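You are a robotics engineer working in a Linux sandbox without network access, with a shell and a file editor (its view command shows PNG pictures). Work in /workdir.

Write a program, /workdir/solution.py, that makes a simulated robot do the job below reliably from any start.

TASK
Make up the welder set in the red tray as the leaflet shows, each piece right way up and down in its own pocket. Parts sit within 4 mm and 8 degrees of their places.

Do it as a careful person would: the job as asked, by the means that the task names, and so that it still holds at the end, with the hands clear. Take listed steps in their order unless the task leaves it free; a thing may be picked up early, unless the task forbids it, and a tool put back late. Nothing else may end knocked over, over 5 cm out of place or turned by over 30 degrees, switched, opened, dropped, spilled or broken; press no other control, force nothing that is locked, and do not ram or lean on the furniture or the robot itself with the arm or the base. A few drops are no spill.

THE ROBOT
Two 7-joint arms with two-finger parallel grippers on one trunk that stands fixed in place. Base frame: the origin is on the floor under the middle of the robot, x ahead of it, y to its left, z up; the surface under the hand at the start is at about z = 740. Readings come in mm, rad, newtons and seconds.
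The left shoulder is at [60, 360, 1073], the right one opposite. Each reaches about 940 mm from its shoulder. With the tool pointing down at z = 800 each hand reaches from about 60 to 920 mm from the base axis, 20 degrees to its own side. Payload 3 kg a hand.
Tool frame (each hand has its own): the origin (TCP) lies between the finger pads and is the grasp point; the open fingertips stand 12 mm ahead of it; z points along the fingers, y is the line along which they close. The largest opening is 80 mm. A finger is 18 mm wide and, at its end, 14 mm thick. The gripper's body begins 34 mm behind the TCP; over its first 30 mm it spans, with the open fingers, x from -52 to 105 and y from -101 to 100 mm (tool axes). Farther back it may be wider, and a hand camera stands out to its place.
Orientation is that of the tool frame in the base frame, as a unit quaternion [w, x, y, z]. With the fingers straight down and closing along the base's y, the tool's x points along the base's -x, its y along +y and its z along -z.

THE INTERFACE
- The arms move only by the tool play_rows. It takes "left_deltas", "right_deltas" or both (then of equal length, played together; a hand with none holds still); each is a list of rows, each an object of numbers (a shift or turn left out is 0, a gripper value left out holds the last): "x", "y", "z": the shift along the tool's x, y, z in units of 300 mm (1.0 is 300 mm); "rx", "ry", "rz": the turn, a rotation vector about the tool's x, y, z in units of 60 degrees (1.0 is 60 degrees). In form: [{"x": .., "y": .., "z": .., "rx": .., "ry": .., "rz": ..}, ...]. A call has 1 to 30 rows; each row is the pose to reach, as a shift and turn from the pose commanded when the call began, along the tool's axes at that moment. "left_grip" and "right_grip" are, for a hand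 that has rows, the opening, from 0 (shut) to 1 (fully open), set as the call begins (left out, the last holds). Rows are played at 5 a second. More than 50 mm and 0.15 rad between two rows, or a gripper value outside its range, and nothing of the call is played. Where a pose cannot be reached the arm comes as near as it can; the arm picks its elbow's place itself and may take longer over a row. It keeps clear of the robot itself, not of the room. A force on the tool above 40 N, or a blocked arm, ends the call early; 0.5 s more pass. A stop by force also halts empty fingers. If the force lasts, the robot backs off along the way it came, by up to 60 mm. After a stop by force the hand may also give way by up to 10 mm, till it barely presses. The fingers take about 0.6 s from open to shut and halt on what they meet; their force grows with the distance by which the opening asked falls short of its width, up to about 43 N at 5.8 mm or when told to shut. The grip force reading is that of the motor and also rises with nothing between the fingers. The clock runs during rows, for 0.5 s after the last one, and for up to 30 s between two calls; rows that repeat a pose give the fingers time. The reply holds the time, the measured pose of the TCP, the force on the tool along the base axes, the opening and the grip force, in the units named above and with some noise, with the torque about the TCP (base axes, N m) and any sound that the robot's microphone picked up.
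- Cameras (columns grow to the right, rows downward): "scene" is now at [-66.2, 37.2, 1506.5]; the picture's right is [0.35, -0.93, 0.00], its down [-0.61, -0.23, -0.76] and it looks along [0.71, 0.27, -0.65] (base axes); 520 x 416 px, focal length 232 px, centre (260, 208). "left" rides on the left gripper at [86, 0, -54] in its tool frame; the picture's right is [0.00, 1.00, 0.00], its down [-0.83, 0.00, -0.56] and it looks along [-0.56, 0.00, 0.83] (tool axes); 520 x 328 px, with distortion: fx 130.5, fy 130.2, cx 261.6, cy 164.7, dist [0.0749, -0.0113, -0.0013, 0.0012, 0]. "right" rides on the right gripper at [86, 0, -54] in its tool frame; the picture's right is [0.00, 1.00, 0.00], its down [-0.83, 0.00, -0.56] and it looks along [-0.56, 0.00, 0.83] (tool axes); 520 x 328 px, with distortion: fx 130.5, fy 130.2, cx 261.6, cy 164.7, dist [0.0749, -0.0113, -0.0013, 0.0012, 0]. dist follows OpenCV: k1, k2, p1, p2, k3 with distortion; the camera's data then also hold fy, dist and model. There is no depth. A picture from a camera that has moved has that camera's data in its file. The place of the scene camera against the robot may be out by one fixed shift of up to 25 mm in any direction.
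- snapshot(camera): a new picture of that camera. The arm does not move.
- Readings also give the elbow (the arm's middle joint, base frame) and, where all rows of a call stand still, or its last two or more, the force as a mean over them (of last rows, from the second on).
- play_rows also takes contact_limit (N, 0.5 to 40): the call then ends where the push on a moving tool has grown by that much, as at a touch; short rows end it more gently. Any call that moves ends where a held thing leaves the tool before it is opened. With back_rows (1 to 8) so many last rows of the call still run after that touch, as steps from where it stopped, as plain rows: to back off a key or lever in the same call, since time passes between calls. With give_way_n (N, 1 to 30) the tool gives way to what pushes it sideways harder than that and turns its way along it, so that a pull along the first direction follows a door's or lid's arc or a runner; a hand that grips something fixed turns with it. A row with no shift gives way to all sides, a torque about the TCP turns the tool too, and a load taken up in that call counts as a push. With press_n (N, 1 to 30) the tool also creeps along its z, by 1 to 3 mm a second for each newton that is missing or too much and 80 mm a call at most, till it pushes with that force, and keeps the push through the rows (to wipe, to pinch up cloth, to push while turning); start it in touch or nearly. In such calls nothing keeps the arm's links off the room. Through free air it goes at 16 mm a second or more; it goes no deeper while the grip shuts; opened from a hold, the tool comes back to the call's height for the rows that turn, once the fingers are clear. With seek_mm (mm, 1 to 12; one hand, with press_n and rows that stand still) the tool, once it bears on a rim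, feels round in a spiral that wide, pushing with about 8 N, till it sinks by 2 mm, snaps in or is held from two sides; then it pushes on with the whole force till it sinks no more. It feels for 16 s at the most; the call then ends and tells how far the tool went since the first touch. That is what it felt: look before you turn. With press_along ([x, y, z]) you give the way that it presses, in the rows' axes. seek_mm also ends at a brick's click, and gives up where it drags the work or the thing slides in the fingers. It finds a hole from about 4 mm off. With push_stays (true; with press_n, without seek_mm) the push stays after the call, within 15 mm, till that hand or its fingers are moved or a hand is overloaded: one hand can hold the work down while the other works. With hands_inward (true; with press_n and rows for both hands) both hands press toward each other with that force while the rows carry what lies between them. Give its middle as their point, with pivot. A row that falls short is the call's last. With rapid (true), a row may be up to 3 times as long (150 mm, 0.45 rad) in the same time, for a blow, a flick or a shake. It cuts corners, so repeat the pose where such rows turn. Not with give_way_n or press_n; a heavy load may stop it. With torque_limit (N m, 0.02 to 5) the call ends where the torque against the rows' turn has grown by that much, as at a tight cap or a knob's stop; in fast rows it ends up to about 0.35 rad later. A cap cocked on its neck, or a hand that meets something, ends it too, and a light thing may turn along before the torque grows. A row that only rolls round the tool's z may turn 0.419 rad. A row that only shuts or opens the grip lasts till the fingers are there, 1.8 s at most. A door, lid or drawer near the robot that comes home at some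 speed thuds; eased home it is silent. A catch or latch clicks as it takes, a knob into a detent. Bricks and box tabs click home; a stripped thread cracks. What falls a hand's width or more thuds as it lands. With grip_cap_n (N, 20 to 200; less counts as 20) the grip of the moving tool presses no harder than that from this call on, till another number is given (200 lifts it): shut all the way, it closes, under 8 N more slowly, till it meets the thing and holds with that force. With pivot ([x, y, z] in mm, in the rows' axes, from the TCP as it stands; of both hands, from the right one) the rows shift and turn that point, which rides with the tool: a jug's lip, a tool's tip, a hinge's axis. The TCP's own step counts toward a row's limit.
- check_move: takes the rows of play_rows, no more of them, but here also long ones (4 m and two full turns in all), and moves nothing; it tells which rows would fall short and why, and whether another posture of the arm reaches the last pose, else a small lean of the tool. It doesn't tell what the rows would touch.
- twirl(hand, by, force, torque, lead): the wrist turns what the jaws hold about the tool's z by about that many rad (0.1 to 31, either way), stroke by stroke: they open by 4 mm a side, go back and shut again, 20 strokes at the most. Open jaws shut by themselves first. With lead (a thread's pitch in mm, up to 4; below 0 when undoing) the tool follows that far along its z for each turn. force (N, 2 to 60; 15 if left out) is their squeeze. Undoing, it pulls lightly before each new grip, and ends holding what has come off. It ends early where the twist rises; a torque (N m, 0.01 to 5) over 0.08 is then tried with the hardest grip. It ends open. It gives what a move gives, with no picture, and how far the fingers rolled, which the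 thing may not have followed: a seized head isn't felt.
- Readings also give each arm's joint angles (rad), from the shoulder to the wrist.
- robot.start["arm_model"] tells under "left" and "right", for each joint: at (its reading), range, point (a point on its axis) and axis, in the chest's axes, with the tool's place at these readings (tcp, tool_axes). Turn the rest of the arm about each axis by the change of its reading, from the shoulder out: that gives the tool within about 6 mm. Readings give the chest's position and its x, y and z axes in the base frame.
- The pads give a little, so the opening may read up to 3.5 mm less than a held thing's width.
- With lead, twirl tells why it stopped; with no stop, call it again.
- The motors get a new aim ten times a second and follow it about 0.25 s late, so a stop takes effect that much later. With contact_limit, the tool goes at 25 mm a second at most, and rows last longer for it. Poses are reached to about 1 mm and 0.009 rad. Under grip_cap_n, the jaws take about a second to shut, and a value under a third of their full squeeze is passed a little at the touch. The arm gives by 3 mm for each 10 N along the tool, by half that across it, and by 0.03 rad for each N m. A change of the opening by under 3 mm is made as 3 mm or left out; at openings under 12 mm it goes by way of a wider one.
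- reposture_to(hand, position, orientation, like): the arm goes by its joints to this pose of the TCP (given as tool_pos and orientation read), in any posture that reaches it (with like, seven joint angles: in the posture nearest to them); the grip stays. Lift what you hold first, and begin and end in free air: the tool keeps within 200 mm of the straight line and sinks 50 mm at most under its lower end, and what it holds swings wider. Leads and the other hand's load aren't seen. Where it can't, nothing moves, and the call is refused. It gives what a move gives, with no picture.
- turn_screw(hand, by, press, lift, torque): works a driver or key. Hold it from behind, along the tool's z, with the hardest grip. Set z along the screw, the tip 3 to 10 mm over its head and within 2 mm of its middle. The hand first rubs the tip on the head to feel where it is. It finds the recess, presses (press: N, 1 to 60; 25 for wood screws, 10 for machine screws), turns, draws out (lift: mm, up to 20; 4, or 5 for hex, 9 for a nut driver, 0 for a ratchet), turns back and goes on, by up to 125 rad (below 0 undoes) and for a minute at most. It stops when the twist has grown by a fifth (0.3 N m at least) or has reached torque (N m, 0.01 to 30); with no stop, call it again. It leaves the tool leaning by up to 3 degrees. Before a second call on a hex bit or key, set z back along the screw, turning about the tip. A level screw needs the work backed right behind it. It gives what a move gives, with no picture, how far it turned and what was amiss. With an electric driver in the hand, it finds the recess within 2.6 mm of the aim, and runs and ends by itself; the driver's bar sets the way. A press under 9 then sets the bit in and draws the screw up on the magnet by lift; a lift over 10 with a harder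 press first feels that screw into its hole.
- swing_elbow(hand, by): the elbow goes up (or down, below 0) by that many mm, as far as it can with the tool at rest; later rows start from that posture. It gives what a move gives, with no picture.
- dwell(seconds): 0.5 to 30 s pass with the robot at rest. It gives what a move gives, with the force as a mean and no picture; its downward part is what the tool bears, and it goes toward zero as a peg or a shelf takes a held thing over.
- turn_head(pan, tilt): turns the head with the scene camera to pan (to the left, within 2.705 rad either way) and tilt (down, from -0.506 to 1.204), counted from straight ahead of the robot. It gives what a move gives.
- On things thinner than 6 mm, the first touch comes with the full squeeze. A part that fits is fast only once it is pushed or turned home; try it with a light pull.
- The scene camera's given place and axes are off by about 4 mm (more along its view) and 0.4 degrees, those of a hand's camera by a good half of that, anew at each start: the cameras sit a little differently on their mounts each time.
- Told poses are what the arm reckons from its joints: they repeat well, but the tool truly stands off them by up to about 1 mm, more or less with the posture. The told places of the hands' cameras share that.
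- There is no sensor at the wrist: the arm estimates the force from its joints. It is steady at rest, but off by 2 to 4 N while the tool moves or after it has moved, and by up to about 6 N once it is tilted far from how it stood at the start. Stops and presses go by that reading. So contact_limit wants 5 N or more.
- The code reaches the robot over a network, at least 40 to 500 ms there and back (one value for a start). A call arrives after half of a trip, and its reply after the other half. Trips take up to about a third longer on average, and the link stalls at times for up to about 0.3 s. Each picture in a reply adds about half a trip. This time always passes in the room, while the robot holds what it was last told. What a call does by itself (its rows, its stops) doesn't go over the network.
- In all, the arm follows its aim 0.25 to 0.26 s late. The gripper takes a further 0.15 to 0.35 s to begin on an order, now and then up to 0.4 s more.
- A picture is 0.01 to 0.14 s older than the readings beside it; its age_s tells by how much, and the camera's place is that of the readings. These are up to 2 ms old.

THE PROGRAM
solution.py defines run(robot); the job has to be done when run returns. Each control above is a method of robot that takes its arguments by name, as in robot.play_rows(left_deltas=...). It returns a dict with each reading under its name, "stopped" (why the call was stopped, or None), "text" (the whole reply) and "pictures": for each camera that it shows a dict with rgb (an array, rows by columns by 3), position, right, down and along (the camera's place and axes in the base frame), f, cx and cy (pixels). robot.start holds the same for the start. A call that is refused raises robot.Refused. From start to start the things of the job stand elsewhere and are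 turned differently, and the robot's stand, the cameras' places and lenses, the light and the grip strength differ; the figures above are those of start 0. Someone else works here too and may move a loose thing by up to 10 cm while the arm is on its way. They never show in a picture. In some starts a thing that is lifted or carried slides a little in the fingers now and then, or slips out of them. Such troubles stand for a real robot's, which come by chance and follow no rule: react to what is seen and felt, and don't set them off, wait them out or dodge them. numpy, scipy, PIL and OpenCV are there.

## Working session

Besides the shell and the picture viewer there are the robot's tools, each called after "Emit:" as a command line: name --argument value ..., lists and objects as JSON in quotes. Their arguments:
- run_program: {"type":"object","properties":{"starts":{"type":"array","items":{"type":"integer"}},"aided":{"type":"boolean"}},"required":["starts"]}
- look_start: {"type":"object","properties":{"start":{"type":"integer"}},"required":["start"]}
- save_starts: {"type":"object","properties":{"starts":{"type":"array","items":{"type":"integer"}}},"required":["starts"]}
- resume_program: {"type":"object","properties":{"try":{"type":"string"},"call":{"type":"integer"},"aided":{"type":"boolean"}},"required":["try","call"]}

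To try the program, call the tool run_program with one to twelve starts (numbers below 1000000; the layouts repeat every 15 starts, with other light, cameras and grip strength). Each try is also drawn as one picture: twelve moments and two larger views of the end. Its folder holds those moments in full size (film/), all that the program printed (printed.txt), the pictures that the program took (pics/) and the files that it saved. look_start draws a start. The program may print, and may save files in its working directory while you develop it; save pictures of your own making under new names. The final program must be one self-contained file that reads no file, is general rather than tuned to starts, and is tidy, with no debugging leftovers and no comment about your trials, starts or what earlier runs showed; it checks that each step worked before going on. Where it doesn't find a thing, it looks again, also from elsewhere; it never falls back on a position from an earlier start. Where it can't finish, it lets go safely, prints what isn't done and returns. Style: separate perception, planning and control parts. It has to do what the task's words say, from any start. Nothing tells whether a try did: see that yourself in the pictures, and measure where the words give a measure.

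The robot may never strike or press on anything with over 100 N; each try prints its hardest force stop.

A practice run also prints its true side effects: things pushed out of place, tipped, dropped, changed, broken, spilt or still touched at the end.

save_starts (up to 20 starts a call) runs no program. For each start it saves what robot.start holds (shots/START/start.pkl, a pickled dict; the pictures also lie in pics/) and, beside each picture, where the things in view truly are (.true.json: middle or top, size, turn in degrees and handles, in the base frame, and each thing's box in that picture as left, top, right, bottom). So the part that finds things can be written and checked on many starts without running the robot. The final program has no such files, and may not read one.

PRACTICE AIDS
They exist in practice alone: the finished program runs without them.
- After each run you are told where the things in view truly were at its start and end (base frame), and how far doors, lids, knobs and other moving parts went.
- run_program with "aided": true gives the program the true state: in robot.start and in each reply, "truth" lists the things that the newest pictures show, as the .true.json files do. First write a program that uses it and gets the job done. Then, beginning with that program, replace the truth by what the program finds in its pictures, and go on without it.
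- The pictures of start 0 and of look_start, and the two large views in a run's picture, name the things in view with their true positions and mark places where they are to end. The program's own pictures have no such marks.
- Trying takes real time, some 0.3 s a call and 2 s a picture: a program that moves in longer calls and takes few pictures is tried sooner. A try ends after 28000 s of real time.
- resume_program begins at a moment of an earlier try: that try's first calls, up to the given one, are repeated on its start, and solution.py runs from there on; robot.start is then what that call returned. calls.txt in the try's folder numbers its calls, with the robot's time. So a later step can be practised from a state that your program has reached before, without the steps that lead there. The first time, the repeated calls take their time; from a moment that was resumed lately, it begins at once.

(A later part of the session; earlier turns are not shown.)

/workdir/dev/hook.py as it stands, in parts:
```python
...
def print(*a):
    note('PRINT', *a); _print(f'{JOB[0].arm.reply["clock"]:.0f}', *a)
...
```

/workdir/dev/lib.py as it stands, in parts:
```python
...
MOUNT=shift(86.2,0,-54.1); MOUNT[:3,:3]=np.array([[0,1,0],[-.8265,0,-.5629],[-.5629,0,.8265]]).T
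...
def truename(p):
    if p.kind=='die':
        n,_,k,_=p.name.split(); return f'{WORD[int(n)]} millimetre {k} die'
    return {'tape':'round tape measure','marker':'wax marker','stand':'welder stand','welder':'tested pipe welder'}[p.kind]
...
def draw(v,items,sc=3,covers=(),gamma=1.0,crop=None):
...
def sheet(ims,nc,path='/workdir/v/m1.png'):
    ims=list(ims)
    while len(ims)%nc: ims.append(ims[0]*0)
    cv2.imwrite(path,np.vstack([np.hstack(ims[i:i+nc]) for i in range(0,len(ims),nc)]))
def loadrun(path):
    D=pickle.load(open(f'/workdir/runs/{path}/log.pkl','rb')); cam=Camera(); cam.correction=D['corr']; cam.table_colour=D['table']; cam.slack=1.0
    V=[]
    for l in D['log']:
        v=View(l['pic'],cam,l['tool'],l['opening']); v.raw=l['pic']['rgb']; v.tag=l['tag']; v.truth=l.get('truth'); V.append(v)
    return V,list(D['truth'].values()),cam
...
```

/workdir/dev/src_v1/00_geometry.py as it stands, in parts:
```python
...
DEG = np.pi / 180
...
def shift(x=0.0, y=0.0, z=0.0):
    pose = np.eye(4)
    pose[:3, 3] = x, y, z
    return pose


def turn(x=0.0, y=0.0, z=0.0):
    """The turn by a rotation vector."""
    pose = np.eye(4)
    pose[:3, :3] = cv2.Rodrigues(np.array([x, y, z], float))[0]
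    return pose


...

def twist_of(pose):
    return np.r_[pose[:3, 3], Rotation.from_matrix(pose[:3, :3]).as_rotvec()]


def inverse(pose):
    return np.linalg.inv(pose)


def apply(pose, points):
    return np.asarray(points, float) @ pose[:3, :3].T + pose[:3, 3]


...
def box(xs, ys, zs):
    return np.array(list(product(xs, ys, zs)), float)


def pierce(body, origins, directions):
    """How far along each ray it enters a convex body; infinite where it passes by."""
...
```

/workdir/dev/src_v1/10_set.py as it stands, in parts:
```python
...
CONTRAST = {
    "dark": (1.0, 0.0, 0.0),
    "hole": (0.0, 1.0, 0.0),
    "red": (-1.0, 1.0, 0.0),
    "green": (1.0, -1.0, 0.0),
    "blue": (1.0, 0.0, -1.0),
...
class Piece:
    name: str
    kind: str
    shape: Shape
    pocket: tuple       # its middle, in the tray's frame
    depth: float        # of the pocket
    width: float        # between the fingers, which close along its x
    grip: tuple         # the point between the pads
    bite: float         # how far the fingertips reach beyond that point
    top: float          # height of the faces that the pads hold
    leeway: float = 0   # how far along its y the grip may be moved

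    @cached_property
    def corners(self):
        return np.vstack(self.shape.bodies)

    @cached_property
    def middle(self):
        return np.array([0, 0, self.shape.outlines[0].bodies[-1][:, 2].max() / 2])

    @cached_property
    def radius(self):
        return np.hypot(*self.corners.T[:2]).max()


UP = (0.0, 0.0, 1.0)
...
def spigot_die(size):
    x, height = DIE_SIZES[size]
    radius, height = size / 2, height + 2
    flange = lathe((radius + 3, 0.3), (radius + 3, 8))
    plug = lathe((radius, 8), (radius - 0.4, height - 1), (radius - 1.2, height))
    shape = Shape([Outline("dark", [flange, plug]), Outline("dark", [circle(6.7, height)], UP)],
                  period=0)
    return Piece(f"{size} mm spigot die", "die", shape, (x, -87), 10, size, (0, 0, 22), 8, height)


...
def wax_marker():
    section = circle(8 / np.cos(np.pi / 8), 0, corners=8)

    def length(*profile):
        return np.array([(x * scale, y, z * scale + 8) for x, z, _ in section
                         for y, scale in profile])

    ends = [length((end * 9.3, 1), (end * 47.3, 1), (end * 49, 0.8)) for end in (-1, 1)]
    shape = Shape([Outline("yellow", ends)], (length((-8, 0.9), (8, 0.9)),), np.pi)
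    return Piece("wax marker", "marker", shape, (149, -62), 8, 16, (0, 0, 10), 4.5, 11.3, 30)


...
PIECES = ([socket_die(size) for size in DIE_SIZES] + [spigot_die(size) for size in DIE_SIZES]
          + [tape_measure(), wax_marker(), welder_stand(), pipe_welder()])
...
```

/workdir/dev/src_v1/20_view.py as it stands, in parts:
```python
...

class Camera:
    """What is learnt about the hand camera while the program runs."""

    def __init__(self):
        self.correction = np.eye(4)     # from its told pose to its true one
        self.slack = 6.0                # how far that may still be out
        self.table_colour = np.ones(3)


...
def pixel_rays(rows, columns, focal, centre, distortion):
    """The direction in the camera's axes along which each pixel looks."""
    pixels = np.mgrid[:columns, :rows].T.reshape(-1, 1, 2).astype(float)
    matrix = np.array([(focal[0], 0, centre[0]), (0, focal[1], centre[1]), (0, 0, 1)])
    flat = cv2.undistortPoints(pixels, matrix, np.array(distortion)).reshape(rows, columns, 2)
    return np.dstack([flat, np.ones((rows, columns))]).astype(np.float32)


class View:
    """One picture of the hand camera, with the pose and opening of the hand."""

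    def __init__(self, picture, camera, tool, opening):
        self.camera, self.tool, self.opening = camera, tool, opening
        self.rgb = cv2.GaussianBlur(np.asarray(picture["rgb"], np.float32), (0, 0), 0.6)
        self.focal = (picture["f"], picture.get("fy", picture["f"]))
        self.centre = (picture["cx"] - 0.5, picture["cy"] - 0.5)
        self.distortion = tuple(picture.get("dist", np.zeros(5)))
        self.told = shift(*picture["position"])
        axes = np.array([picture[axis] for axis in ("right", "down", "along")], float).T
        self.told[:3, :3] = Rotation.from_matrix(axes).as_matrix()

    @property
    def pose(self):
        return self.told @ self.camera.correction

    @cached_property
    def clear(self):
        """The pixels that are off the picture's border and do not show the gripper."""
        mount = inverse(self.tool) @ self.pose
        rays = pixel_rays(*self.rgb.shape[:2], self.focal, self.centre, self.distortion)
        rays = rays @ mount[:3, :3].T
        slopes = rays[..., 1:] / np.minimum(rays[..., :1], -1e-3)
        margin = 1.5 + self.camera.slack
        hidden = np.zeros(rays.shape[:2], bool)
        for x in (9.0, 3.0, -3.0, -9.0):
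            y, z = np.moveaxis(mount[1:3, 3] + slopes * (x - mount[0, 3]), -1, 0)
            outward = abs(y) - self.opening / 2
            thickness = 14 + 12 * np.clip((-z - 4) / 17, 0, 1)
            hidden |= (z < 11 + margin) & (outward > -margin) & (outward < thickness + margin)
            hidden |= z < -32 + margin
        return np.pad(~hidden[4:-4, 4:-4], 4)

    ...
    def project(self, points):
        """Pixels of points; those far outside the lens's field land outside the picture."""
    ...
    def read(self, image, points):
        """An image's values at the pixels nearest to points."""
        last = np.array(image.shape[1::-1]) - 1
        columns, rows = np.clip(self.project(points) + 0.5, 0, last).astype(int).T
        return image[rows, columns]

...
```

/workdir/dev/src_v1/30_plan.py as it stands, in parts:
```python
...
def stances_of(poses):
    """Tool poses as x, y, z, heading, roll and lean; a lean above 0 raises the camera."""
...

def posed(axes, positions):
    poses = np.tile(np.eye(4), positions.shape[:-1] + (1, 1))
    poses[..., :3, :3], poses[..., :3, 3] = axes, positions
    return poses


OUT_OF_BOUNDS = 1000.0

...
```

View /workdir/v/m1.png

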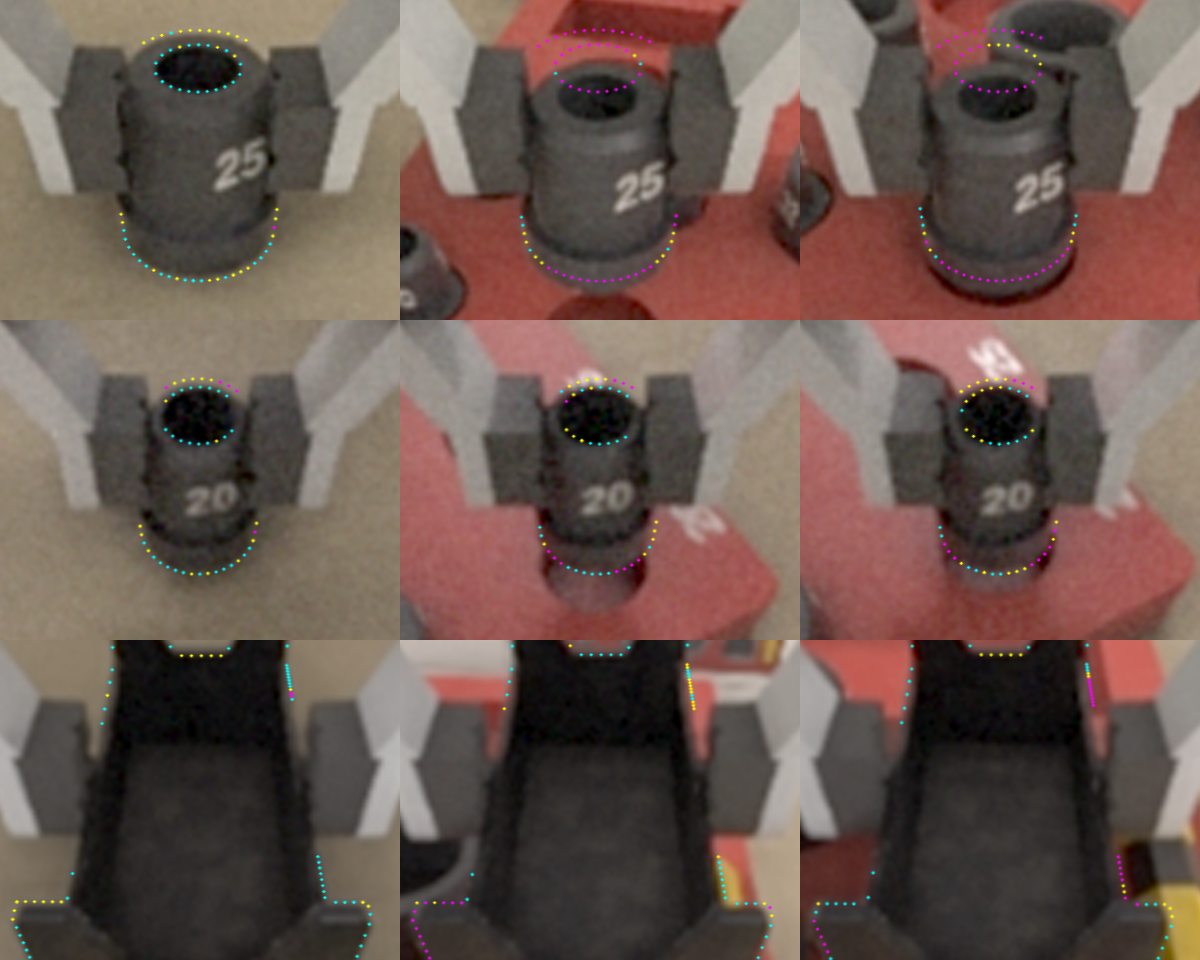

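```bash
cd /workdir/dev; cat > pairs.py <<'EOF'
"""collect (closed view, later view, held, piece, truth slide) pairs into pairs.pkl"""
from lib import *
out=[]
for d in sorted(glob.glob('/workdir/runs/%s_start*'%sys.argv[1]),key=lambda s:int(s.split('start')[-1])):
    D=pickle.load(open(d+'/log.pkl','rb')); L=D['log']; first=None
    for n,l in enumerate(L):
        if l['tag'].endswith('take'): first=l
        elif l['held'] is not None and first is not None and first['piece']==l['piece']:
            p=PIECES[l['piece']]; t=[[t for t in m['truth'] or [] if t['name']==truename(p)] for m in (first,l)]
            if not all(t): continue
            dd=apply(inverse(l['tool']),t[1][0]['centre'])-apply(inverse(first['tool']),t[0][0]['centre'])
            out.append(dict(run=d.split('/')[-1],n=n,a={k:first[k] for k in('pic','tool','opening')},b={k:l[k] for k in('pic','tool','opening')},held=l['held'],piece=l['piece'],slide=dd,tilt=(t[0][0]['tilt'],t[1][0]['tilt']),corr=D['corr'],table=D['table']))
pickle.dump(out,open(sys.argv[2],'wb')); print(len(out))
EOF
OMP_NUM_THREADS=1 python3 pairs.py '01[23]' pairs.pkl
cat > t_slide.py <<'EOF'
from lib import *
import collections
P=pickle.load(open(os.environ.get('P','pairs.pkl'),'rb'))
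def views(q):
    cam=Camera(); cam.correction=q['corr']; cam.table_colour=q['table']; cam.slack=1.0
    return [View(q[k]['pic'],cam,q[k]['tool'],q[k]['opening']) for k in 'ab']
def relief(view,colour,mode):
    im=(view.rgb/view.camera.table_colour)@CONTRAST[colour] if mode[0]=='c' else np.log(view.rgb.sum(-1)+mode[4])
    im=np.float32(im); d=im-cv2.GaussianBlur(im,(0,0),mode[1])
    return np.tanh(d/mode[2])
def surface(view,piece,held,erode):
    rays=pixel_rays(*view.rgb.shape[:2],view.focal,view.centre,view.distortion)
    mount=inverse(view.tool)@view.pose
    bodies=[apply(held,b) for o in piece.shape.outlines if o.facing is None for b in o.bodies]
    mask=np.zeros(rays.shape[:2],np.uint8)
    for b in bodies:
        px=view.project(apply(view.tool,b)); px=px[px[:,0]>-999]
        cv2.fillConvexPoly(mask,cv2.convexHull(px.round().astype(np.int32)),1)
    mask=ndimage.binary_erosion(mask&view.clear,iterations=erode)
    dirs=rays[mask]@mount[:3,:3].T; dirs=dirs[::len(dirs)//1200+1]
    depth=np.min([pierce(b,mount[None,:3,3],dirs) for b in bodies],axis=0)
    ok=np.isfinite(depth); return mount[:3,3]+dirs[ok]*depth[ok,None]
def slide(a,b,piece,held,mode):
    pts=surface(a,piece,held,mode[3]); col=piece.shape.outlines[0].colour
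    ra,rb=relief(a,col,mode),relief(b,col,mode)
    def sample(v,im,p):
        px=np.float32(v.project(apply(v.tool,p.reshape(-1,3))).reshape(*p.shape[:-1],2))
        s=cv2.remap(im,px[...,0],px[...,1],cv2.INTER_LINEAR); s=s-s.mean(-1,keepdims=True); return s/np.linalg.norm(s,axis=-1,keepdims=True)
    ref=sample(a,ra,pts[None])[0]
    def score(tw):
        R=Rotation.from_rotvec(tw[:,2:]*(0,1,0)).as_matrix()
        moved=pts@R.transpose(0,2,1)+(tw[:,[0,0,1]]*(1,0,1))[:,None]
        return sample(b,rb,moved)@ref
    tw=box(np.arange(-6,7,2),np.arange(-3,13,1),np.arange(-15,16,5)*DEG)
    pen=lambda tw:((tw/(3,8,8*DEG))**2).sum(1)*float(os.environ.get('L',.02))
    s=score(tw); best=tw[(s-pen(tw)).argmax()]
    tw=best+box(np.arange(-1.5,1.6,.5),np.arange(-1,1.1,.5),np.arange(-4,4.1,1)*DEG)
    s=score(tw); i=(s-pen(tw)).argmax()
    return tw[i]/(1,1,DEG),s[i],score(np.zeros((1,3)))[0]
if __name__=='__main__':
  for mode in eval(sys.argv[1]):
    E=collections.defaultdict(list); t0=time.time()
    for q in P[::int(os.environ.get('S',3))]+[q for q in P if abs(q['slide']).max()>3]:
        p=PIECES[q['piece']]; tw,s,s0=slide(*views(q),p,q['held'],mode)
        if abs(q['slide']).max()>3: print('   real',q['slide'],tw,round(s,2),round(s0,2)); continue
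        E[p.kind if p.kind!='die' else p.name.split()[2]].append(np.r_[tw,s,s-s0])
    print(mode,round(time.time()-t0))
    for k,v in E.items(): v=np.array(v); print('  ',k,len(v),'max',abs(v[:,:3]).max(0),'rms',np.sqrt((v[:,:3]**2).mean(0)),'ncc min %.2f mean %.2f gain max %.2f'%(v[:,3].min(),v[:,3].mean(),v[:,4].max()))
EOF
export OMP_NUM_THREADS=1; python3 t_slide.py "[('c',2.0,.05,1),('c',2.0,.03,3)]" > /tmp/a.txt & python3 t_slide.py "[('l',2.0,.1,1,30),('l',2.0,.1,3,30)]" > /tmp/b.txt; wait; cat /tmp/a.txt /tmp/b.txt
```

```text
368
   real [-0.25  0.86  4.7 ] [-0.5  4.5 -1. ] 0.78 -0.13
   real [-0.25  0.86  4.7 ] [-0.5  4.5 -1. ] 0.78 -0.13
   real [-0.49  1.01  4.  ] [0.5 5.  5. ] 0.68 -0.09
('c', 2.0, 0.05, 1) 18
   socket 46 max [2.5 2.5 5. ] rms [1.   0.87 1.71] ncc min 0.56 mean 0.75 gain max 0.31
   spigot 34 max [3. 3. 5.] rms [0.85 0.87 1.55] ncc min 0.49 mean 0.76 gain max 0.29
   marker 12 max [2.5 1.5 1. ] rms [1.15 0.74 0.65] ncc min 0.62 mean 0.80 gain max 0.18
   stand 6 max [1.5 3.5 5. ] rms [1.1  1.51 2.08] ncc min 0.54 mean 0.69 gain max 0.08
   tape 12 max [1.5 1.5 2. ] rms [0.6  0.65 0.87] ncc min 0.59 mean 0.79 gain max 0.23
   welder 12 max [2.5 2.  1. ] rms [0.99 0.66 0.29] ncc min 0.43 mean 0.73 gain max 0.19
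   real [-0.25  0.86  4.7 ] [0.5 4.  0. ] 0.79 -0.12
   real [-0.25  0.86  4.7 ] [0.5 4.  0. ] 0.79 -0.12
   real [-0.49  1.01  4.  ] [0.5 5.  5. ] 0.68 -0.09
('c', 2.0, 0.03, 3) 17
   socket 46 max [2.5 2.  5. ] rms [0.96 0.68 1.38] ncc min 0.53 mean 0.78 gain max 0.28
   spigot 34 max [2. 2. 3.] rms [0.67 0.54 0.92] ncc min 0.47 mean 0.80 gain max 0.27
   marker 12 max [2.5 1.5 3. ] rms [1.11 0.71 1.08] ncc min 0.42 mean 0.70 gain max 0.15
   stand 6 max [0.5 0.5 1. ] rms [0.35 0.41 0.58] ncc min 0.50 mean 0.64 gain max 0.07
   tape 12 max [1.5 1.5 1. ] rms [0.71 0.6  0.41] ncc min 0.60 mean 0.81 gain max 0.29
   welder 12 max [2. 1. 0.] rms [0.83 0.69 0.  ] ncc min 0.37 mean 0.68 gain max 0.15
   real [-0.25  0.86  4.7 ] [ 0.5  4.  -1. ] 0.7 -0.09
   real [-0.25  0.86  4.7 ] [ 0.5  4.  -1. ] 0.7 -0.09
   real [-0.49  1.01  4.  ] [1.5 4.  3. ] 0.6 -0.05
('l', 2.0, 0.1, 1, 30) 18
   socket 46 max [4. 3. 9.] rms [1.03 0.74 2.08] ncc min 0.38 mean 0.67 gain max 0.29
   spigot 34 max [1.5 2.  4. ] rms [0.68 0.56 1.06] ncc min 0.48 mean 0.74 gain max 0.25
   marker 12 max [1.5 1.5 1. ] rms [0.91 0.83 0.29] ncc min 0.56 mean 0.75 gain max 0.35
   stand 6 max [1.  0.5 0. ] rms [0.5  0.41 0.  ] ncc min 0.34 mean 0.53 gain max 0.07
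   tape 12 max [1.5 1.5 2. ] rms [0.75 0.74 0.76] ncc min 0.69 mean 0.78 gain max 0.21
   welder 12 max [2. 2. 1.] rms [0.89 0.65 0.41] ncc min 0.25 mean 0.56 gain max 0.26
   real [-0.25  0.86  4.7 ] [0.5 4.  0. ] 0.76 -0.1
   real [-0.25  0.86  4.7 ] [0.5 4.  0. ] 0.76 -0.1
   real [-0.49  1.01  4.  ] [-0.5  5.   1. ] 0.64 -0.07
('l', 2.0, 0.1, 3, 30) 18
   socket 46 max [3. 2. 4.] rms [1.05 0.74 1.  ] ncc min 0.42 mean 0.72 gain max 0.32
   spigot 34 max [2. 1. 3.] rms [0.61 0.42 0.73] ncc min 0.51 mean 0.80 gain max 0.27
   marker 12 max [1. 1. 1.] rms [0.63 0.69 0.5 ] ncc min 0.49 mean 0.73 gain max 0.47
   stand 6 max [0.5 0.5 1. ] rms [0.46 0.35 0.58] ncc min 0.37 mean 0.52 gain max 0.07
   tape 12 max [1. 1. 1.] rms [0.56 0.54 0.58] ncc min 0.73 mean 0.85 gain max 0.25
   welder 12 max [1.5 1.5 0. ] rms [0.85 0.56 0.  ] ncc min 0.26 mean 0.60 gain max 0.29
```

```bash
cd /workdir/dev; cat > mount.py <<'EOF'
from lib import *
for run in ('013_start9','013_start5'):
    V,T,cam=loadrun(run); D=pickle.load(open(f'/workdir/runs/{run}/log.pkl','rb'))['log']
    M=np.array([twist_of(inverse(MOUNT)@inverse(v.tool)@v.told) for v in V]); M[:,3:]/=DEG
    print(M.mean(0),M.std(0),abs(M-np.median(M,0)).max(0)); print(D[3]['pic'].keys(), D[3]['pic']['position'],D[3]['pic']['right'],[l['pic']['age_s'] for l in D[:8]])
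s=pickle.load(open(glob.glob('/workdir/shots/*/start.pkl')[0],'rb')); print(s['pictures']['left']['position'],s['left_tool_pos'],s['left_orientation'])
EOF
OMP_NUM_THREADS=1 python3 mount.py
```

```text
[ 0.25  0.66  0.28  0.01 -0.05  0.02] [0.39 0.46 0.34 0.06 0.06 0.06] [1.08 1.01 1.01 0.17 0.17 0.13]
dict_keys(['position', 'right', 'down', 'along', 'f', 'cx', 'cy', 'fy', 'dist', 'model', 'age_s', 'rgb']) [ 760.1   60.6 1144.3] [-0.34 -0.94  0.  ] [0.014, 0.03, 0.024, 0.04, 0.024, 0.018, 0.044, 0.03]
[ 0.05  0.8   0.2   0.1  -0.03  0.05] [0.43 0.32 0.28 0.07 0.1  0.08] [0.86 0.7  0.91 0.16 0.24 0.17]
dict_keys(['position', 'right', 'down', 'along', 'f', 'cx', 'cy', 'fy', 'dist', 'model', 'age_s', 'rgb']) [ 758.7   60.7 1144.5] [-0.34 -0.94 -0.  ] [0.03, 0.032, 0.021, 0.019, 0.043, 0.031, 0.031, 0.044]
[ 369.4  510.6 1130.4] [455.6, 510.3, 1076.2] [-0.001, 0.0, 1.0, 0.0]
```

```bash
cd /workdir/dev; python3 - <<'EOF'
s=open('t_slide.py').read()
s=s.replace("""    return [View(q[k]['pic'],cam,q[k]['tool'],q[k]['opening']) for k in 'ab']""","""    vs=[View(q[k]['pic'],cam,q[k]['tool'],q[k]['opening']) for k in 'ab']
    vs[1].tool=vs[1].told@inverse(vs[0].told)@vs[0].tool
    return vs""")
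open('t_slide.py','w').write(s)
EOF
export OMP_NUM_THREADS=1; S=2 python3 t_slide.py "[('c',2.0,.05,1),('c',2.0,.03,3),('c',3.0,.05,2)]" > /tmp/a.txt & S=2 python3 t_slide.py "[('l',2.0,.1,1,30),('l',2.0,.1,3,30),('l',1.5,.1,2,50)]" > /tmp/b.txt; wait; cat /tmp/a.txt /tmp/b.txt | grep -v "0.86  4.7"
```

```text
   real [-0.49  1.01  4.  ] [0.  5.5 6. ] 0.69 -0.07
   real [-0.49  1.01  4.  ] [0.  5.5 6. ] 0.69 -0.07
('c', 2.0, 0.05, 1) 27
   socket 63 max [1.5 2.  6. ] rms [0.81 0.75 1.91] ncc min 0.50 mean 0.77 gain max 0.20
   spigot 60 max [2.5 2.5 5. ] rms [0.72 0.68 1.43] ncc min 0.45 mean 0.77 gain max 0.30
   tape 15 max [1. 1. 1.] rms [0.48 0.48 0.26] ncc min 0.73 mean 0.85 gain max 0.02
   marker 15 max [2.  1.5 1. ] rms [0.68 0.55 0.63] ncc min 0.65 mean 0.79 gain max 0.06
   stand 15 max [1. 1. 1.] rms [0.56 0.61 0.37] ncc min 0.51 mean 0.69 gain max 0.05
   welder 15 max [0.5 0.5 1. ] rms [0.34 0.39 0.26] ncc min 0.72 mean 0.77 gain max 0.03
   real [-0.49  1.01  4.  ] [0.5 5.  5. ] 0.67 -0.07
   real [-0.49  1.01  4.  ] [0.5 5.  5. ] 0.67 -0.07
('c', 2.0, 0.03, 3) 24
   socket 63 max [2.5 3.  5. ] rms [0.91 0.7  1.39] ncc min 0.52 mean 0.79 gain max 0.27
   spigot 60 max [2.  2.5 5. ] rms [0.63 0.63 1.17] ncc min 0.48 mean 0.81 gain max 0.29
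   tape 15 max [1. 1. 1.] rms [0.47 0.47 0.37] ncc min 0.71 mean 0.84 gain max 0.02
   marker 15 max [2.  1.5 3. ] rms [1.02 0.68 1.15] ncc min 0.44 mean 0.68 gain max 0.09
   stand 15 max [1. 1. 1.] rms [0.62 0.59 0.58] ncc min 0.38 mean 0.62 gain max 0.05
   welder 15 max [1. 1. 1.] rms [0.58 0.56 0.26] ncc min 0.63 mean 0.72 gain max 0.04
   real [-0.49  1.01  4.  ] [-0.5  6.   7. ] 0.78 -0.15
   real [-0.49  1.01  4.  ] [-0.5  6.   7. ] 0.78 -0.15
('c', 3.0, 0.05, 2) 25
   socket 63 max [3.5 4.  8. ] rms [1.08 0.93 2.23] ncc min 0.62 mean 0.84 gain max 0.19
   spigot 60 max [3. 3. 6.] rms [0.93 1.   1.97] ncc min 0.52 mean 0.80 gain max 0.25
   tape 15 max [0.5 0.5 1. ] rms [0.43 0.43 0.45] ncc min 0.79 mean 0.88 gain max 0.01
   marker 15 max [2.5 2.  4. ] rms [1.13 0.97 1.41] ncc min 0.62 mean 0.79 gain max 0.09
   stand 15 max [1. 6. 6.] rms [0.61 1.62 1.67] ncc min 0.59 mean 0.73 gain max 0.06
   welder 15 max [0.5 0.5 0. ] rms [0.45 0.47 0.  ] ncc min 0.73 mean 0.79 gain max 0.04
   real [-0.49  1.01  4.  ] [1. 4. 2.] 0.58 -0.04
   real [-0.49  1.01  4.  ] [1. 4. 2.] 0.58 -0.04
('l', 2.0, 0.1, 1, 30) 28
   socket 63 max [ 2.5  2.  10. ] rms [0.94 0.64 2.31] ncc min 0.38 mean 0.68 gain max 0.23
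   spigot 60 max [1.5 1.  2. ] rms [0.58 0.43 0.85] ncc min 0.43 mean 0.74 gain max 0.25
   tape 15 max [1.5 1.  8. ] rms [1.15 0.67 2.42] ncc min 0.56 mean 0.73 gain max 0.11
   marker 15 max [1.5 1.  1. ] rms [0.76 0.52 0.45] ncc min 0.56 mean 0.76 gain max 0.02
   stand 15 max [1.5 4.  5. ] rms [0.68 1.25 1.44] ncc min 0.30 mean 0.53 gain max 0.08
   welder 15 max [0.5 0.5 0. ] rms [0.32 0.18 0.  ] ncc min 0.48 mean 0.62 gain max 0.03
   real [-0.49  1.01  4.  ] [0.5 4.  0. ] 0.65 -0.06
   real [-0.49  1.01  4.  ] [0.5 4.  0. ] 0.65 -0.06
('l', 2.0, 0.1, 3, 30) 24
   socket 63 max [3. 3. 4.] rms [1.09 0.8  1.07] ncc min 0.38 mean 0.73 gain max 0.31
   spigot 60 max [1.5 2.  4. ] rms [0.49 0.43 0.89] ncc min 0.51 mean 0.80 gain max 0.33
   tape 15 max [1.5 1.  2. ] rms [0.73 0.48 0.68] ncc min 0.71 mean 0.85 gain max 0.03
   marker 15 max [1.5 0.5 1. ] rms [0.52 0.26 0.26] ncc min 0.51 mean 0.73 gain max 0.06
   stand 15 max [1. 7. 7.] rms [0.68 1.92 1.86] ncc min 0.25 mean 0.52 gain max 0.06
   welder 15 max [0.5 0.5 0. ] rms [0.32 0.18 0.  ] ncc min 0.48 mean 0.64 gain max 0.04
   real [-0.49  1.01  4.  ] [2.5 3.  2. ] 0.59 0.01
   real [-0.49  1.01  4.  ] [2.5 3.  2. ] 0.59 0.01
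('l', 1.5, 0.1, 2, 50) 26
   socket 63 max [3. 2. 7.] rms [1.01 0.67 1.62] ncc min 0.36 mean 0.70 gain max 0.42
   spigot 60 max [1.5 1.5 2. ] rms [0.6  0.42 0.65] ncc min 0.45 mean 0.77 gain max 0.32
   tape 15 max [1.5 1.  1. ] rms [0.93 0.66 0.63] ncc min 0.63 mean 0.80 gain max 0.03
   marker 15 max [1.5 1.  1. ] rms [0.52 0.37 0.45] ncc min 0.56 mean 0.74 gain max 0.03
   stand 15 max [1.5 5.  5. ] rms [0.58 1.64 1.84] ncc min 0.24 mean 0.53 gain max 0.04
   welder 15 max [0.5 0.  0. ] rms [0.26 0.   0.  ] ncc min 0.45 mean 0.63 gain max 0.03
```

```bash
cd /workdir/dev; cat > t_slide2.py <<'EOF'
from t_slide import *
R=[]; ims=[]
for q in P:
    p=PIECES[q['piece']]
    if p.kind!='die': continue
    a,b=views(q); tw,s,s0=slide(a,b,p,q['held'],('c',2.0,.04,2)); R.append(np.r_[tw,q['slide'],s-s0])
    if s-s0>.13:
        print(q['run'],q['n'],p.name,tw,'truth',q['slide'],round(s,2),round(s0,2),q['a']['opening'],q['b']['opening'])
        for v,k in ((a,'a'),(b,'b')): v.raw=q[k]['pic']['rgb']; po=v.tool@q['held']; ims.append(draw(v,[],3,gamma=.55,crop=(apply(po,p.middle),70,80)))
R=np.array(R); print(np.corrcoef(R.T).round(2)[:3]); print(R.mean(0)); sheet(ims[:24],6)
EOF
OMP_NUM_THREADS=1 python3 t_slide2.py
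```

```text
012_start0 22 32 mm socket die [-2.5  2.5  2. ] truth [ 0.5  0.4 -0.3] 0.8 0.67 42.4 42.4
012_start0 23 32 mm socket die [-2.5  2.5  2. ] truth [ 0.26  0.61 -0.7 ] 0.81 0.67 42.4 42.4
012_start3 17 25 mm socket die [-0.5  0.  -5. ] truth [0.29 0.24 0.3 ] 0.71 0.44 36.3 36.1
012_start3 18 25 mm socket die [-0.5  0.  -5. ] truth [0.11 0.28 1.1 ] 0.69 0.38 36.3 36.1
013_start7 18 25 mm socket die [2.5 0.5 8. ] truth [-0.6   0.56  0.1 ] 0.69 0.55 36.0 36.0
013_start12 32 20 mm spigot die [-1.5  2.   2. ] truth [-0.03  0.75  1.3 ] 0.74 0.49 18.6 18.8
013_start12 33 20 mm spigot die [-1.5  2.   1. ] truth [-0.37  0.07  0.5 ] 0.7 0.4 18.6 18.8
013_start12 37 25 mm spigot die [-0.5  5.   1. ] truth [-0.25  0.86  4.7 ] 0.8 -0.11 23.7 23.6
013_start12 38 25 mm spigot die [0.  5.5 6. ] truth [-0.49  1.01  4.  ] 0.69 -0.09 23.7 23.6
[[ 1.   -0.73 -0.06 -0.07 -0.06 -0.03 -0.15]
 [-0.73  1.    0.51  0.03  0.16  0.37  0.63]
 [-0.06  0.51  1.   -0.04  0.07  0.09  0.19]]
[-0.33  0.3   0.11 -0.04  0.04 -0.04  0.03]
```

View /workdir/v/m1.png

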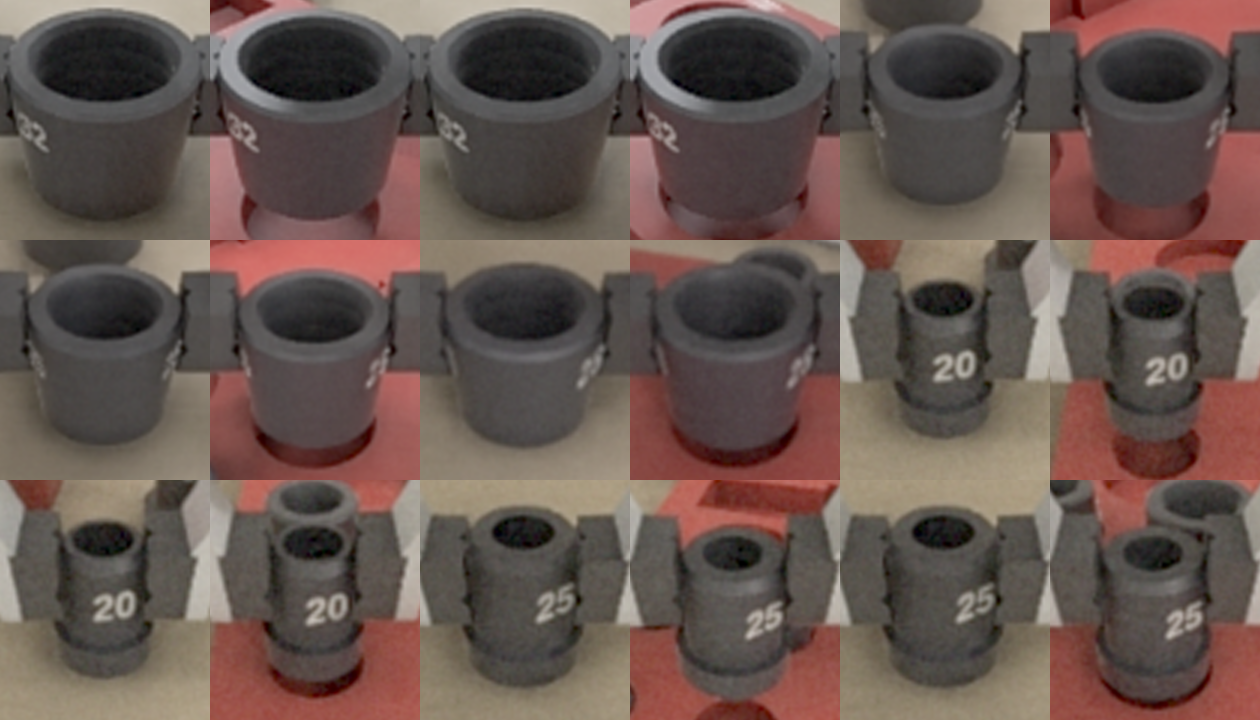

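```bash
cd /workdir/dev; cat > t_slide3.py <<'EOF'
from t_slide import *
def sag(a,b,piece,held,mode):
    pts=surface(a,piece,held,mode[3]); col=piece.shape.outlines[0].colour
    ra,rb=relief(a,col,mode),relief(b,col,mode)
    def sample(v,im,p):
        px=np.float32(v.project(p.reshape(-1,3)).reshape(*p.shape[:-1],2))
        s=cv2.remap(im,px[...,0],px[...,1],cv2.INTER_LINEAR); s=s-s.mean(-1,keepdims=True); return s/np.linalg.norm(s,axis=-1,keepdims=True)
    ref=sample(a,ra,apply(a.tool,pts)[None])[0]
    S=np.arange(-2,16,.5); sc=sample(b,rb,apply(b.tool,pts)-S[:,None,None]*np.array(UP))@ref
    i=sc.argmax(); far=sc[abs(S-S[i])>2.5].max()
    tw=[sample(b,rb,apply(b.tool@turn(y=a*DEG),pts)-S[:,None,None]*np.array(UP))@ref for a in (8,-8)]
    return S[i],sc[i],far,np.max(tw)
for mode in eval(sys.argv[1]):
    E=collections.defaultdict(list)
    for q in P:
        p=PIECES[q['piece']]; r=sag(*views(q),p,q['held'],mode)
        if abs(q['slide']).max()>3: print('   real',q['slide'],np.array(r)); continue
        E[p.kind if p.kind!='die' else p.name.split()[2]].append(r)
    print(mode)
    for k,v in E.items(): v=np.array(v); print('  ',k,len(v),'s',v[:,0].min(),v[:,0].max(),'ncc',np.percentile(v[:,1],[0,5,50]),'far',np.percentile(v[:,2],[50,100]),'8deg',np.percentile(v[:,3],[50,100]))
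EOF
export OMP_NUM_THREADS=1; python3 t_slide3.py "[('c',2.0,.05,1),('c',2.0,.04,2)]" > /tmp/a.txt & python3 t_slide3.py "[('c',3.0,.06,1),('c',3.0,.06,2)]" > /tmp/b.txt; wait; cat /tmp/a.txt /tmp/b.txt
```

```text
   real [-0.25  0.86  4.7 ] [4.5  0.75 0.02 0.54]
   real [-0.49  1.01  4.  ] [4.5  0.58 0.29 0.68]
('c', 2.0, 0.05, 1)
   socket 127 s 0.0 0.5 ncc [0.4  0.54 0.76] far [0.16 0.65] 8deg [0.58 0.79]
   spigot 119 s 0.0 1.0 ncc [0.43 0.57 0.82] far [0.14 0.69] 8deg [0.55 0.73]
   tape 30 s 0.0 0.0 ncc [0.59 0.69 0.82] far [0.01 0.29] 8deg [0.49 0.56]
   marker 30 s -0.5 0.5 ncc [0.64 0.66 0.79] far [0.43 0.6 ] 8deg [0.56 0.64]
   stand 30 s -0.5 0.5 ncc [0.51 0.53 0.71] far [0.48 0.61] 8deg [0.5 0.7]
   welder 30 s -0.5 0.0 ncc [0.69 0.71 0.77] far [0.32 0.46] 8deg [0.35 0.39]
   real [-0.25  0.86  4.7 ] [4.5  0.81 0.05 0.52]
   real [-0.49  1.01  4.  ] [4.5  0.58 0.29 0.68]
('c', 2.0, 0.04, 2)
   socket 127 s -0.5 1.0 ncc [0.47 0.55 0.78] far [0.16 0.68] 8deg [0.61 0.8 ]
   spigot 119 s 0.0 1.0 ncc [0.46 0.6  0.82] far [0.14 0.66] 8deg [0.53 0.8 ]
   tape 30 s 0.0 0.0 ncc [0.59 0.69 0.83] far [0.01 0.26] 8deg [0.51 0.59]
   marker 30 s -0.5 0.5 ncc [0.54 0.59 0.75] far [0.43 0.64] 8deg [0.54 0.63]
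   stand 30 s -0.5 0.5 ncc [0.47 0.49 0.68] far [0.45 0.59] 8deg [0.47 0.66]
   welder 30 s -0.5 0.0 ncc [0.66 0.68 0.74] far [0.33 0.42] 8deg [0.35 0.42]
   real [-0.25  0.86  4.7 ] [4.5  0.81 0.17 0.66]
   real [-0.49  1.01  4.  ] [4.5  0.67 0.38 0.75]
('c', 3.0, 0.06, 1)
   socket 127 s -0.5 0.5 ncc [0.51 0.61 0.8 ] far [0.19 0.72] 8deg [0.68 0.86]
   spigot 119 s -0.5 1.0 ncc [0.47 0.58 0.83] far [0.13 0.8 ] 8deg [0.62 0.8 ]
   tape 30 s 0.0 0.5 ncc [0.62 0.71 0.85] far [0.05 0.48] 8deg [0.55 0.67]
   marker 30 s -0.5 0.5 ncc [0.69 0.69 0.82] far [0.5  0.62] 8deg [0.53 0.66]
   stand 30 s -0.5 1.5 ncc [0.58 0.62 0.75] far [0.55 0.67] 8deg [0.57 0.72]
   welder 30 s -0.5 0.0 ncc [0.74 0.75 0.8 ] far [0.42 0.54] 8deg [0.4  0.46]
   real [-0.25  0.86  4.7 ] [4.5  0.86 0.22 0.65]
   real [-0.49  1.01  4.  ] [4.5  0.68 0.4  0.78]
('c', 3.0, 0.06, 2)
   socket 127 s -0.5 0.5 ncc [0.53 0.62 0.82] far [0.2  0.75] 8deg [0.7  0.89]
   spigot 119 s -0.5 1.0 ncc [0.48 0.58 0.86] far [0.13 0.77] 8deg [0.64 0.88]
   tape 30 s 0.0 0.5 ncc [0.63 0.74 0.88] far [0.07 0.45] 8deg [0.59 0.68]
   marker 30 s -0.5 0.5 ncc [0.64 0.64 0.8 ] far [0.52 0.64] 8deg [0.59 0.72]
   stand 30 s -0.5 0.5 ncc [0.56 0.62 0.78] far [0.59 0.71] 8deg [0.57 0.74]
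   welder 30 s -0.5 0.0 ncc [0.74 0.75 0.79] far [0.44 0.52] 8deg [0.41 0.48]
```

```bash
cd /workdir/dev; cat > mk.py <<'EOF'
from lib import *
ims=[]
for d in sorted(glob.glob('/workdir/runs/01[23]_start*')):
    D=pickle.load(open(d+'/log.pkl','rb')); t=D['truth']['wax marker']
    if t['tilt']:
        print(d,t); V,T,cam=loadrun(d.split('/')[-1]); L=D['log']
        for n,l in enumerate(L):
            if l['piece']==9:
                t=[t for t in l['truth'] if t['name']=='wax marker']; print(n,l['tag'],t and (t[0]['centre'],t[0]['yaw'],t[0]['tilt']),stances_of(l['tool'])/(1,1,1,DEG,DEG,DEG))
                if t: ims.append(draw(V[n],[],3,gamma=.8,crop=(t[0]['centre'],100,130)))
sheet(ims[:1]+ims[-7:],4)
EOF
OMP_NUM_THREADS=1 python3 mk.py
```

```text
/workdir/runs/013_start12 {'name': 'wax marker', 'centre': [550.0, 220.0, 765.0], 'size': [16.0, 98.0, 16.0], 'yaw': 87.0, 'tilt': 4, 'foot_top_z': [757.0, 774.0]}
65 put_in/take/check_piece ([774.0, 798.0, 748.0], -147.0, 0) [ 772.6   794.7   788.4  -102.27   -0.18   30.07]
66 put_in/take ([774.0, 799.0, 748.0], 166.0, 0) [ 772.2   793.8   755.7  -102.77   -0.22   29.99]
67 put_in/set_down ([511.0, 811.0, 748.0], 164.0, 0) [ 509.2   806.5   786.9  -105.14    0.06   30.02]
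68 put_in/take/check_piece ([511.0, 811.0, 748.0], 164.0, 0) [509.8  810.8  787.2   74.47   0.07   0.09]
69 put_in/take ([511.0, 811.0, 748.0], 164.0, 0) [510.6  811.6  757.    74.47   0.16   0.02]
70 put_in/insert/line_up ([550.0, 220.0, 820.0], 86.0, 0) [550.1  220.4  828.8   -3.55  -0.12   0.11]
71 put_in/insert/line_up ([549.0, 220.0, 778.0], 86.0, 0) [548.7  220.4  786.4   -3.55  -0.12   0.11]
72 put_in/insert ([550.0, 221.0, 766.0], 87.0, 13) [550.   220.6  807.7   -3.55  -0.12   0.11]
73 put_in/search/look_around ([550.0, 221.0, 766.0], 87.0, 13) [549.2  220.2  869.9   49.18  -0.1    0.05]
74 put_in/search/look_around ([550.0, 221.0, 766.0], 87.0, 13) [549.7  219.8  870.2  -66.08  -0.06   0.1 ]
75 put_in/search/look_around ([550.0, 221.0, 766.0], 87.0, 13) [ 549.2   220.    869.7  -180.57   -0.23   -0.  ]
```

View /workdir/v/m1.png

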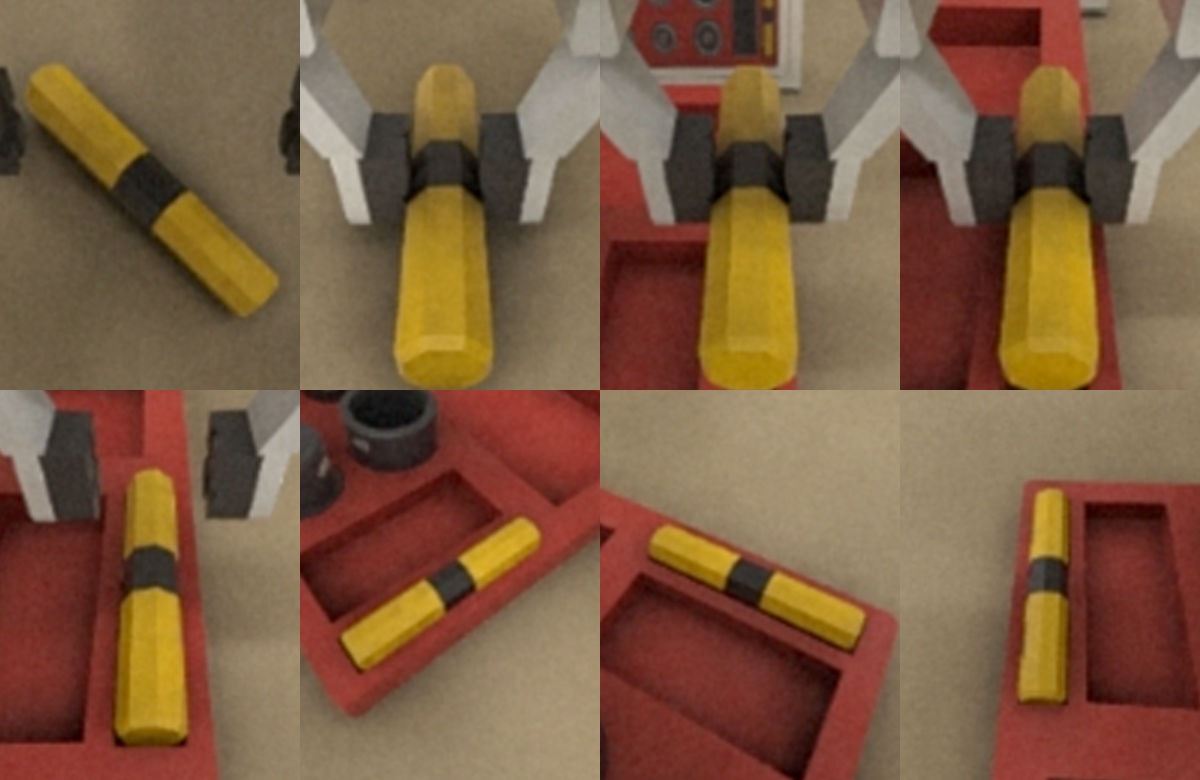

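```bash
cd /workdir; python3 - <<'EOF'
import re
def sub(f,a,b,n=1):
    s=open(f).read(); assert s.count(a)>=1,(f,a); open(f,'w').write(s.replace(a,b) if n==0 else s.replace(a,b,n))
f='src/10_set.py'
sub(f,"""    leeway: float = 0   # how far along its y the grip may be moved
""","""    leeway: float = 0   # how far along its y the grip may be moved
    ledge: float = 0    # height of a wider part that the fingertips have to stay above
""")
sub(f,"""    return Piece(f"{size} mm spigot die", "die", shape, (x, -87), 10, size, (0, 0, 22), 8, height)
""","""    return Piece(f"{size} mm spigot die", "die", shape, (x, -87), 10, size, (0, 0, 22), 8, height,
                 ledge=11.5)
""")
sub(f,"(149, -62), 8, 16,","(149, -62), 7, 16,")

f='src/20_view.py'
sub(f,'''class Camera:
    """What is learnt about the hand camera while the program runs."""

    def __init__(self):
''','''def told_pose(picture):
    axes = np.array([picture[axis] for axis in ("right", "down", "along")], float).T
    return posed(Rotation.from_matrix(axes).as_matrix(), np.array(picture["position"]))


class Camera:
    """What is learnt about the hand camera while the program runs."""

    def __init__(self, mount):
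        self.mount = mount              # its told pose in the tool's frame
''')
sub(f,"""    def __init__(self, picture, camera, tool, opening):
        self.camera, self.tool, self.opening = camera, tool, opening
""","""    def __init__(self, picture, camera, opening):
        self.camera, self.opening = camera, opening
""")
sub(f,"""        self.told = shift(*picture["position"])
        axes = np.array([picture[axis] for axis in ("right", "down", "along")], float).T
        self.told[:3, :3] = Rotation.from_matrix(axes).as_matrix()

    @property
    def pose(self):
        return self.told @ self.camera.correction
""","""        self.told = told_pose(picture)
        self.tool = self.told @ inverse(camera.mount)

    @property
    def pose(self):
        return self.told @ self.camera.correction

    @property
    def rays(self):
        return pixel_rays(*self.rgb.shape[:2], self.focal, self.centre, self.distortion)
""")
sub(f,"""        mount = inverse(self.tool) @ self.pose
        rays = pixel_rays(*self.rgb.shape[:2], self.focal, self.centre, self.distortion)
        rays = rays @ mount[:3, :3].T
""","""        mount = self.camera.mount @ self.camera.correction
        rays = self.rays @ mount[:3, :3].T
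""")
posed='''def posed(axes, positions):
    poses = np.tile(np.eye(4), positions.shape[:-1] + (1, 1))
    poses[..., :3, :3], poses[..., :3, 3] = axes, positions
    return poses


'''
sub('src/30_plan.py',posed,'')
sub('src/00_geometry.py','def twist_of(',posed+'def twist_of(')
EOF
grep -n "^def \|^class " src/25_find.py | head -30
```

```text
12:def cells_of(points):
18:def footprint(bodies, origin=GRID_ORIGIN, size=GRID_SHAPE):
27:def widen(mask, by):
31:def table_colour(views):
38:def evidence(views, colour, z):
53:def candidates(shape, votes, rest, count):
82:def nearest_views(views, pose, count=4):
88:class World:
127:def find_tray(views, table):
134:def find_leaflet(views, tray):
148:def rests(piece, tumbled):
157:def levelled(piece, pose, table):
168:def spun(piece, pose, axis):
180:def sightings(world, views, pieces, tumbled):
205:def find_pieces(world, views, pieces, tumbled=False):
227:def shadow(view, points, z):
233:def map_clutter(world, views):
```

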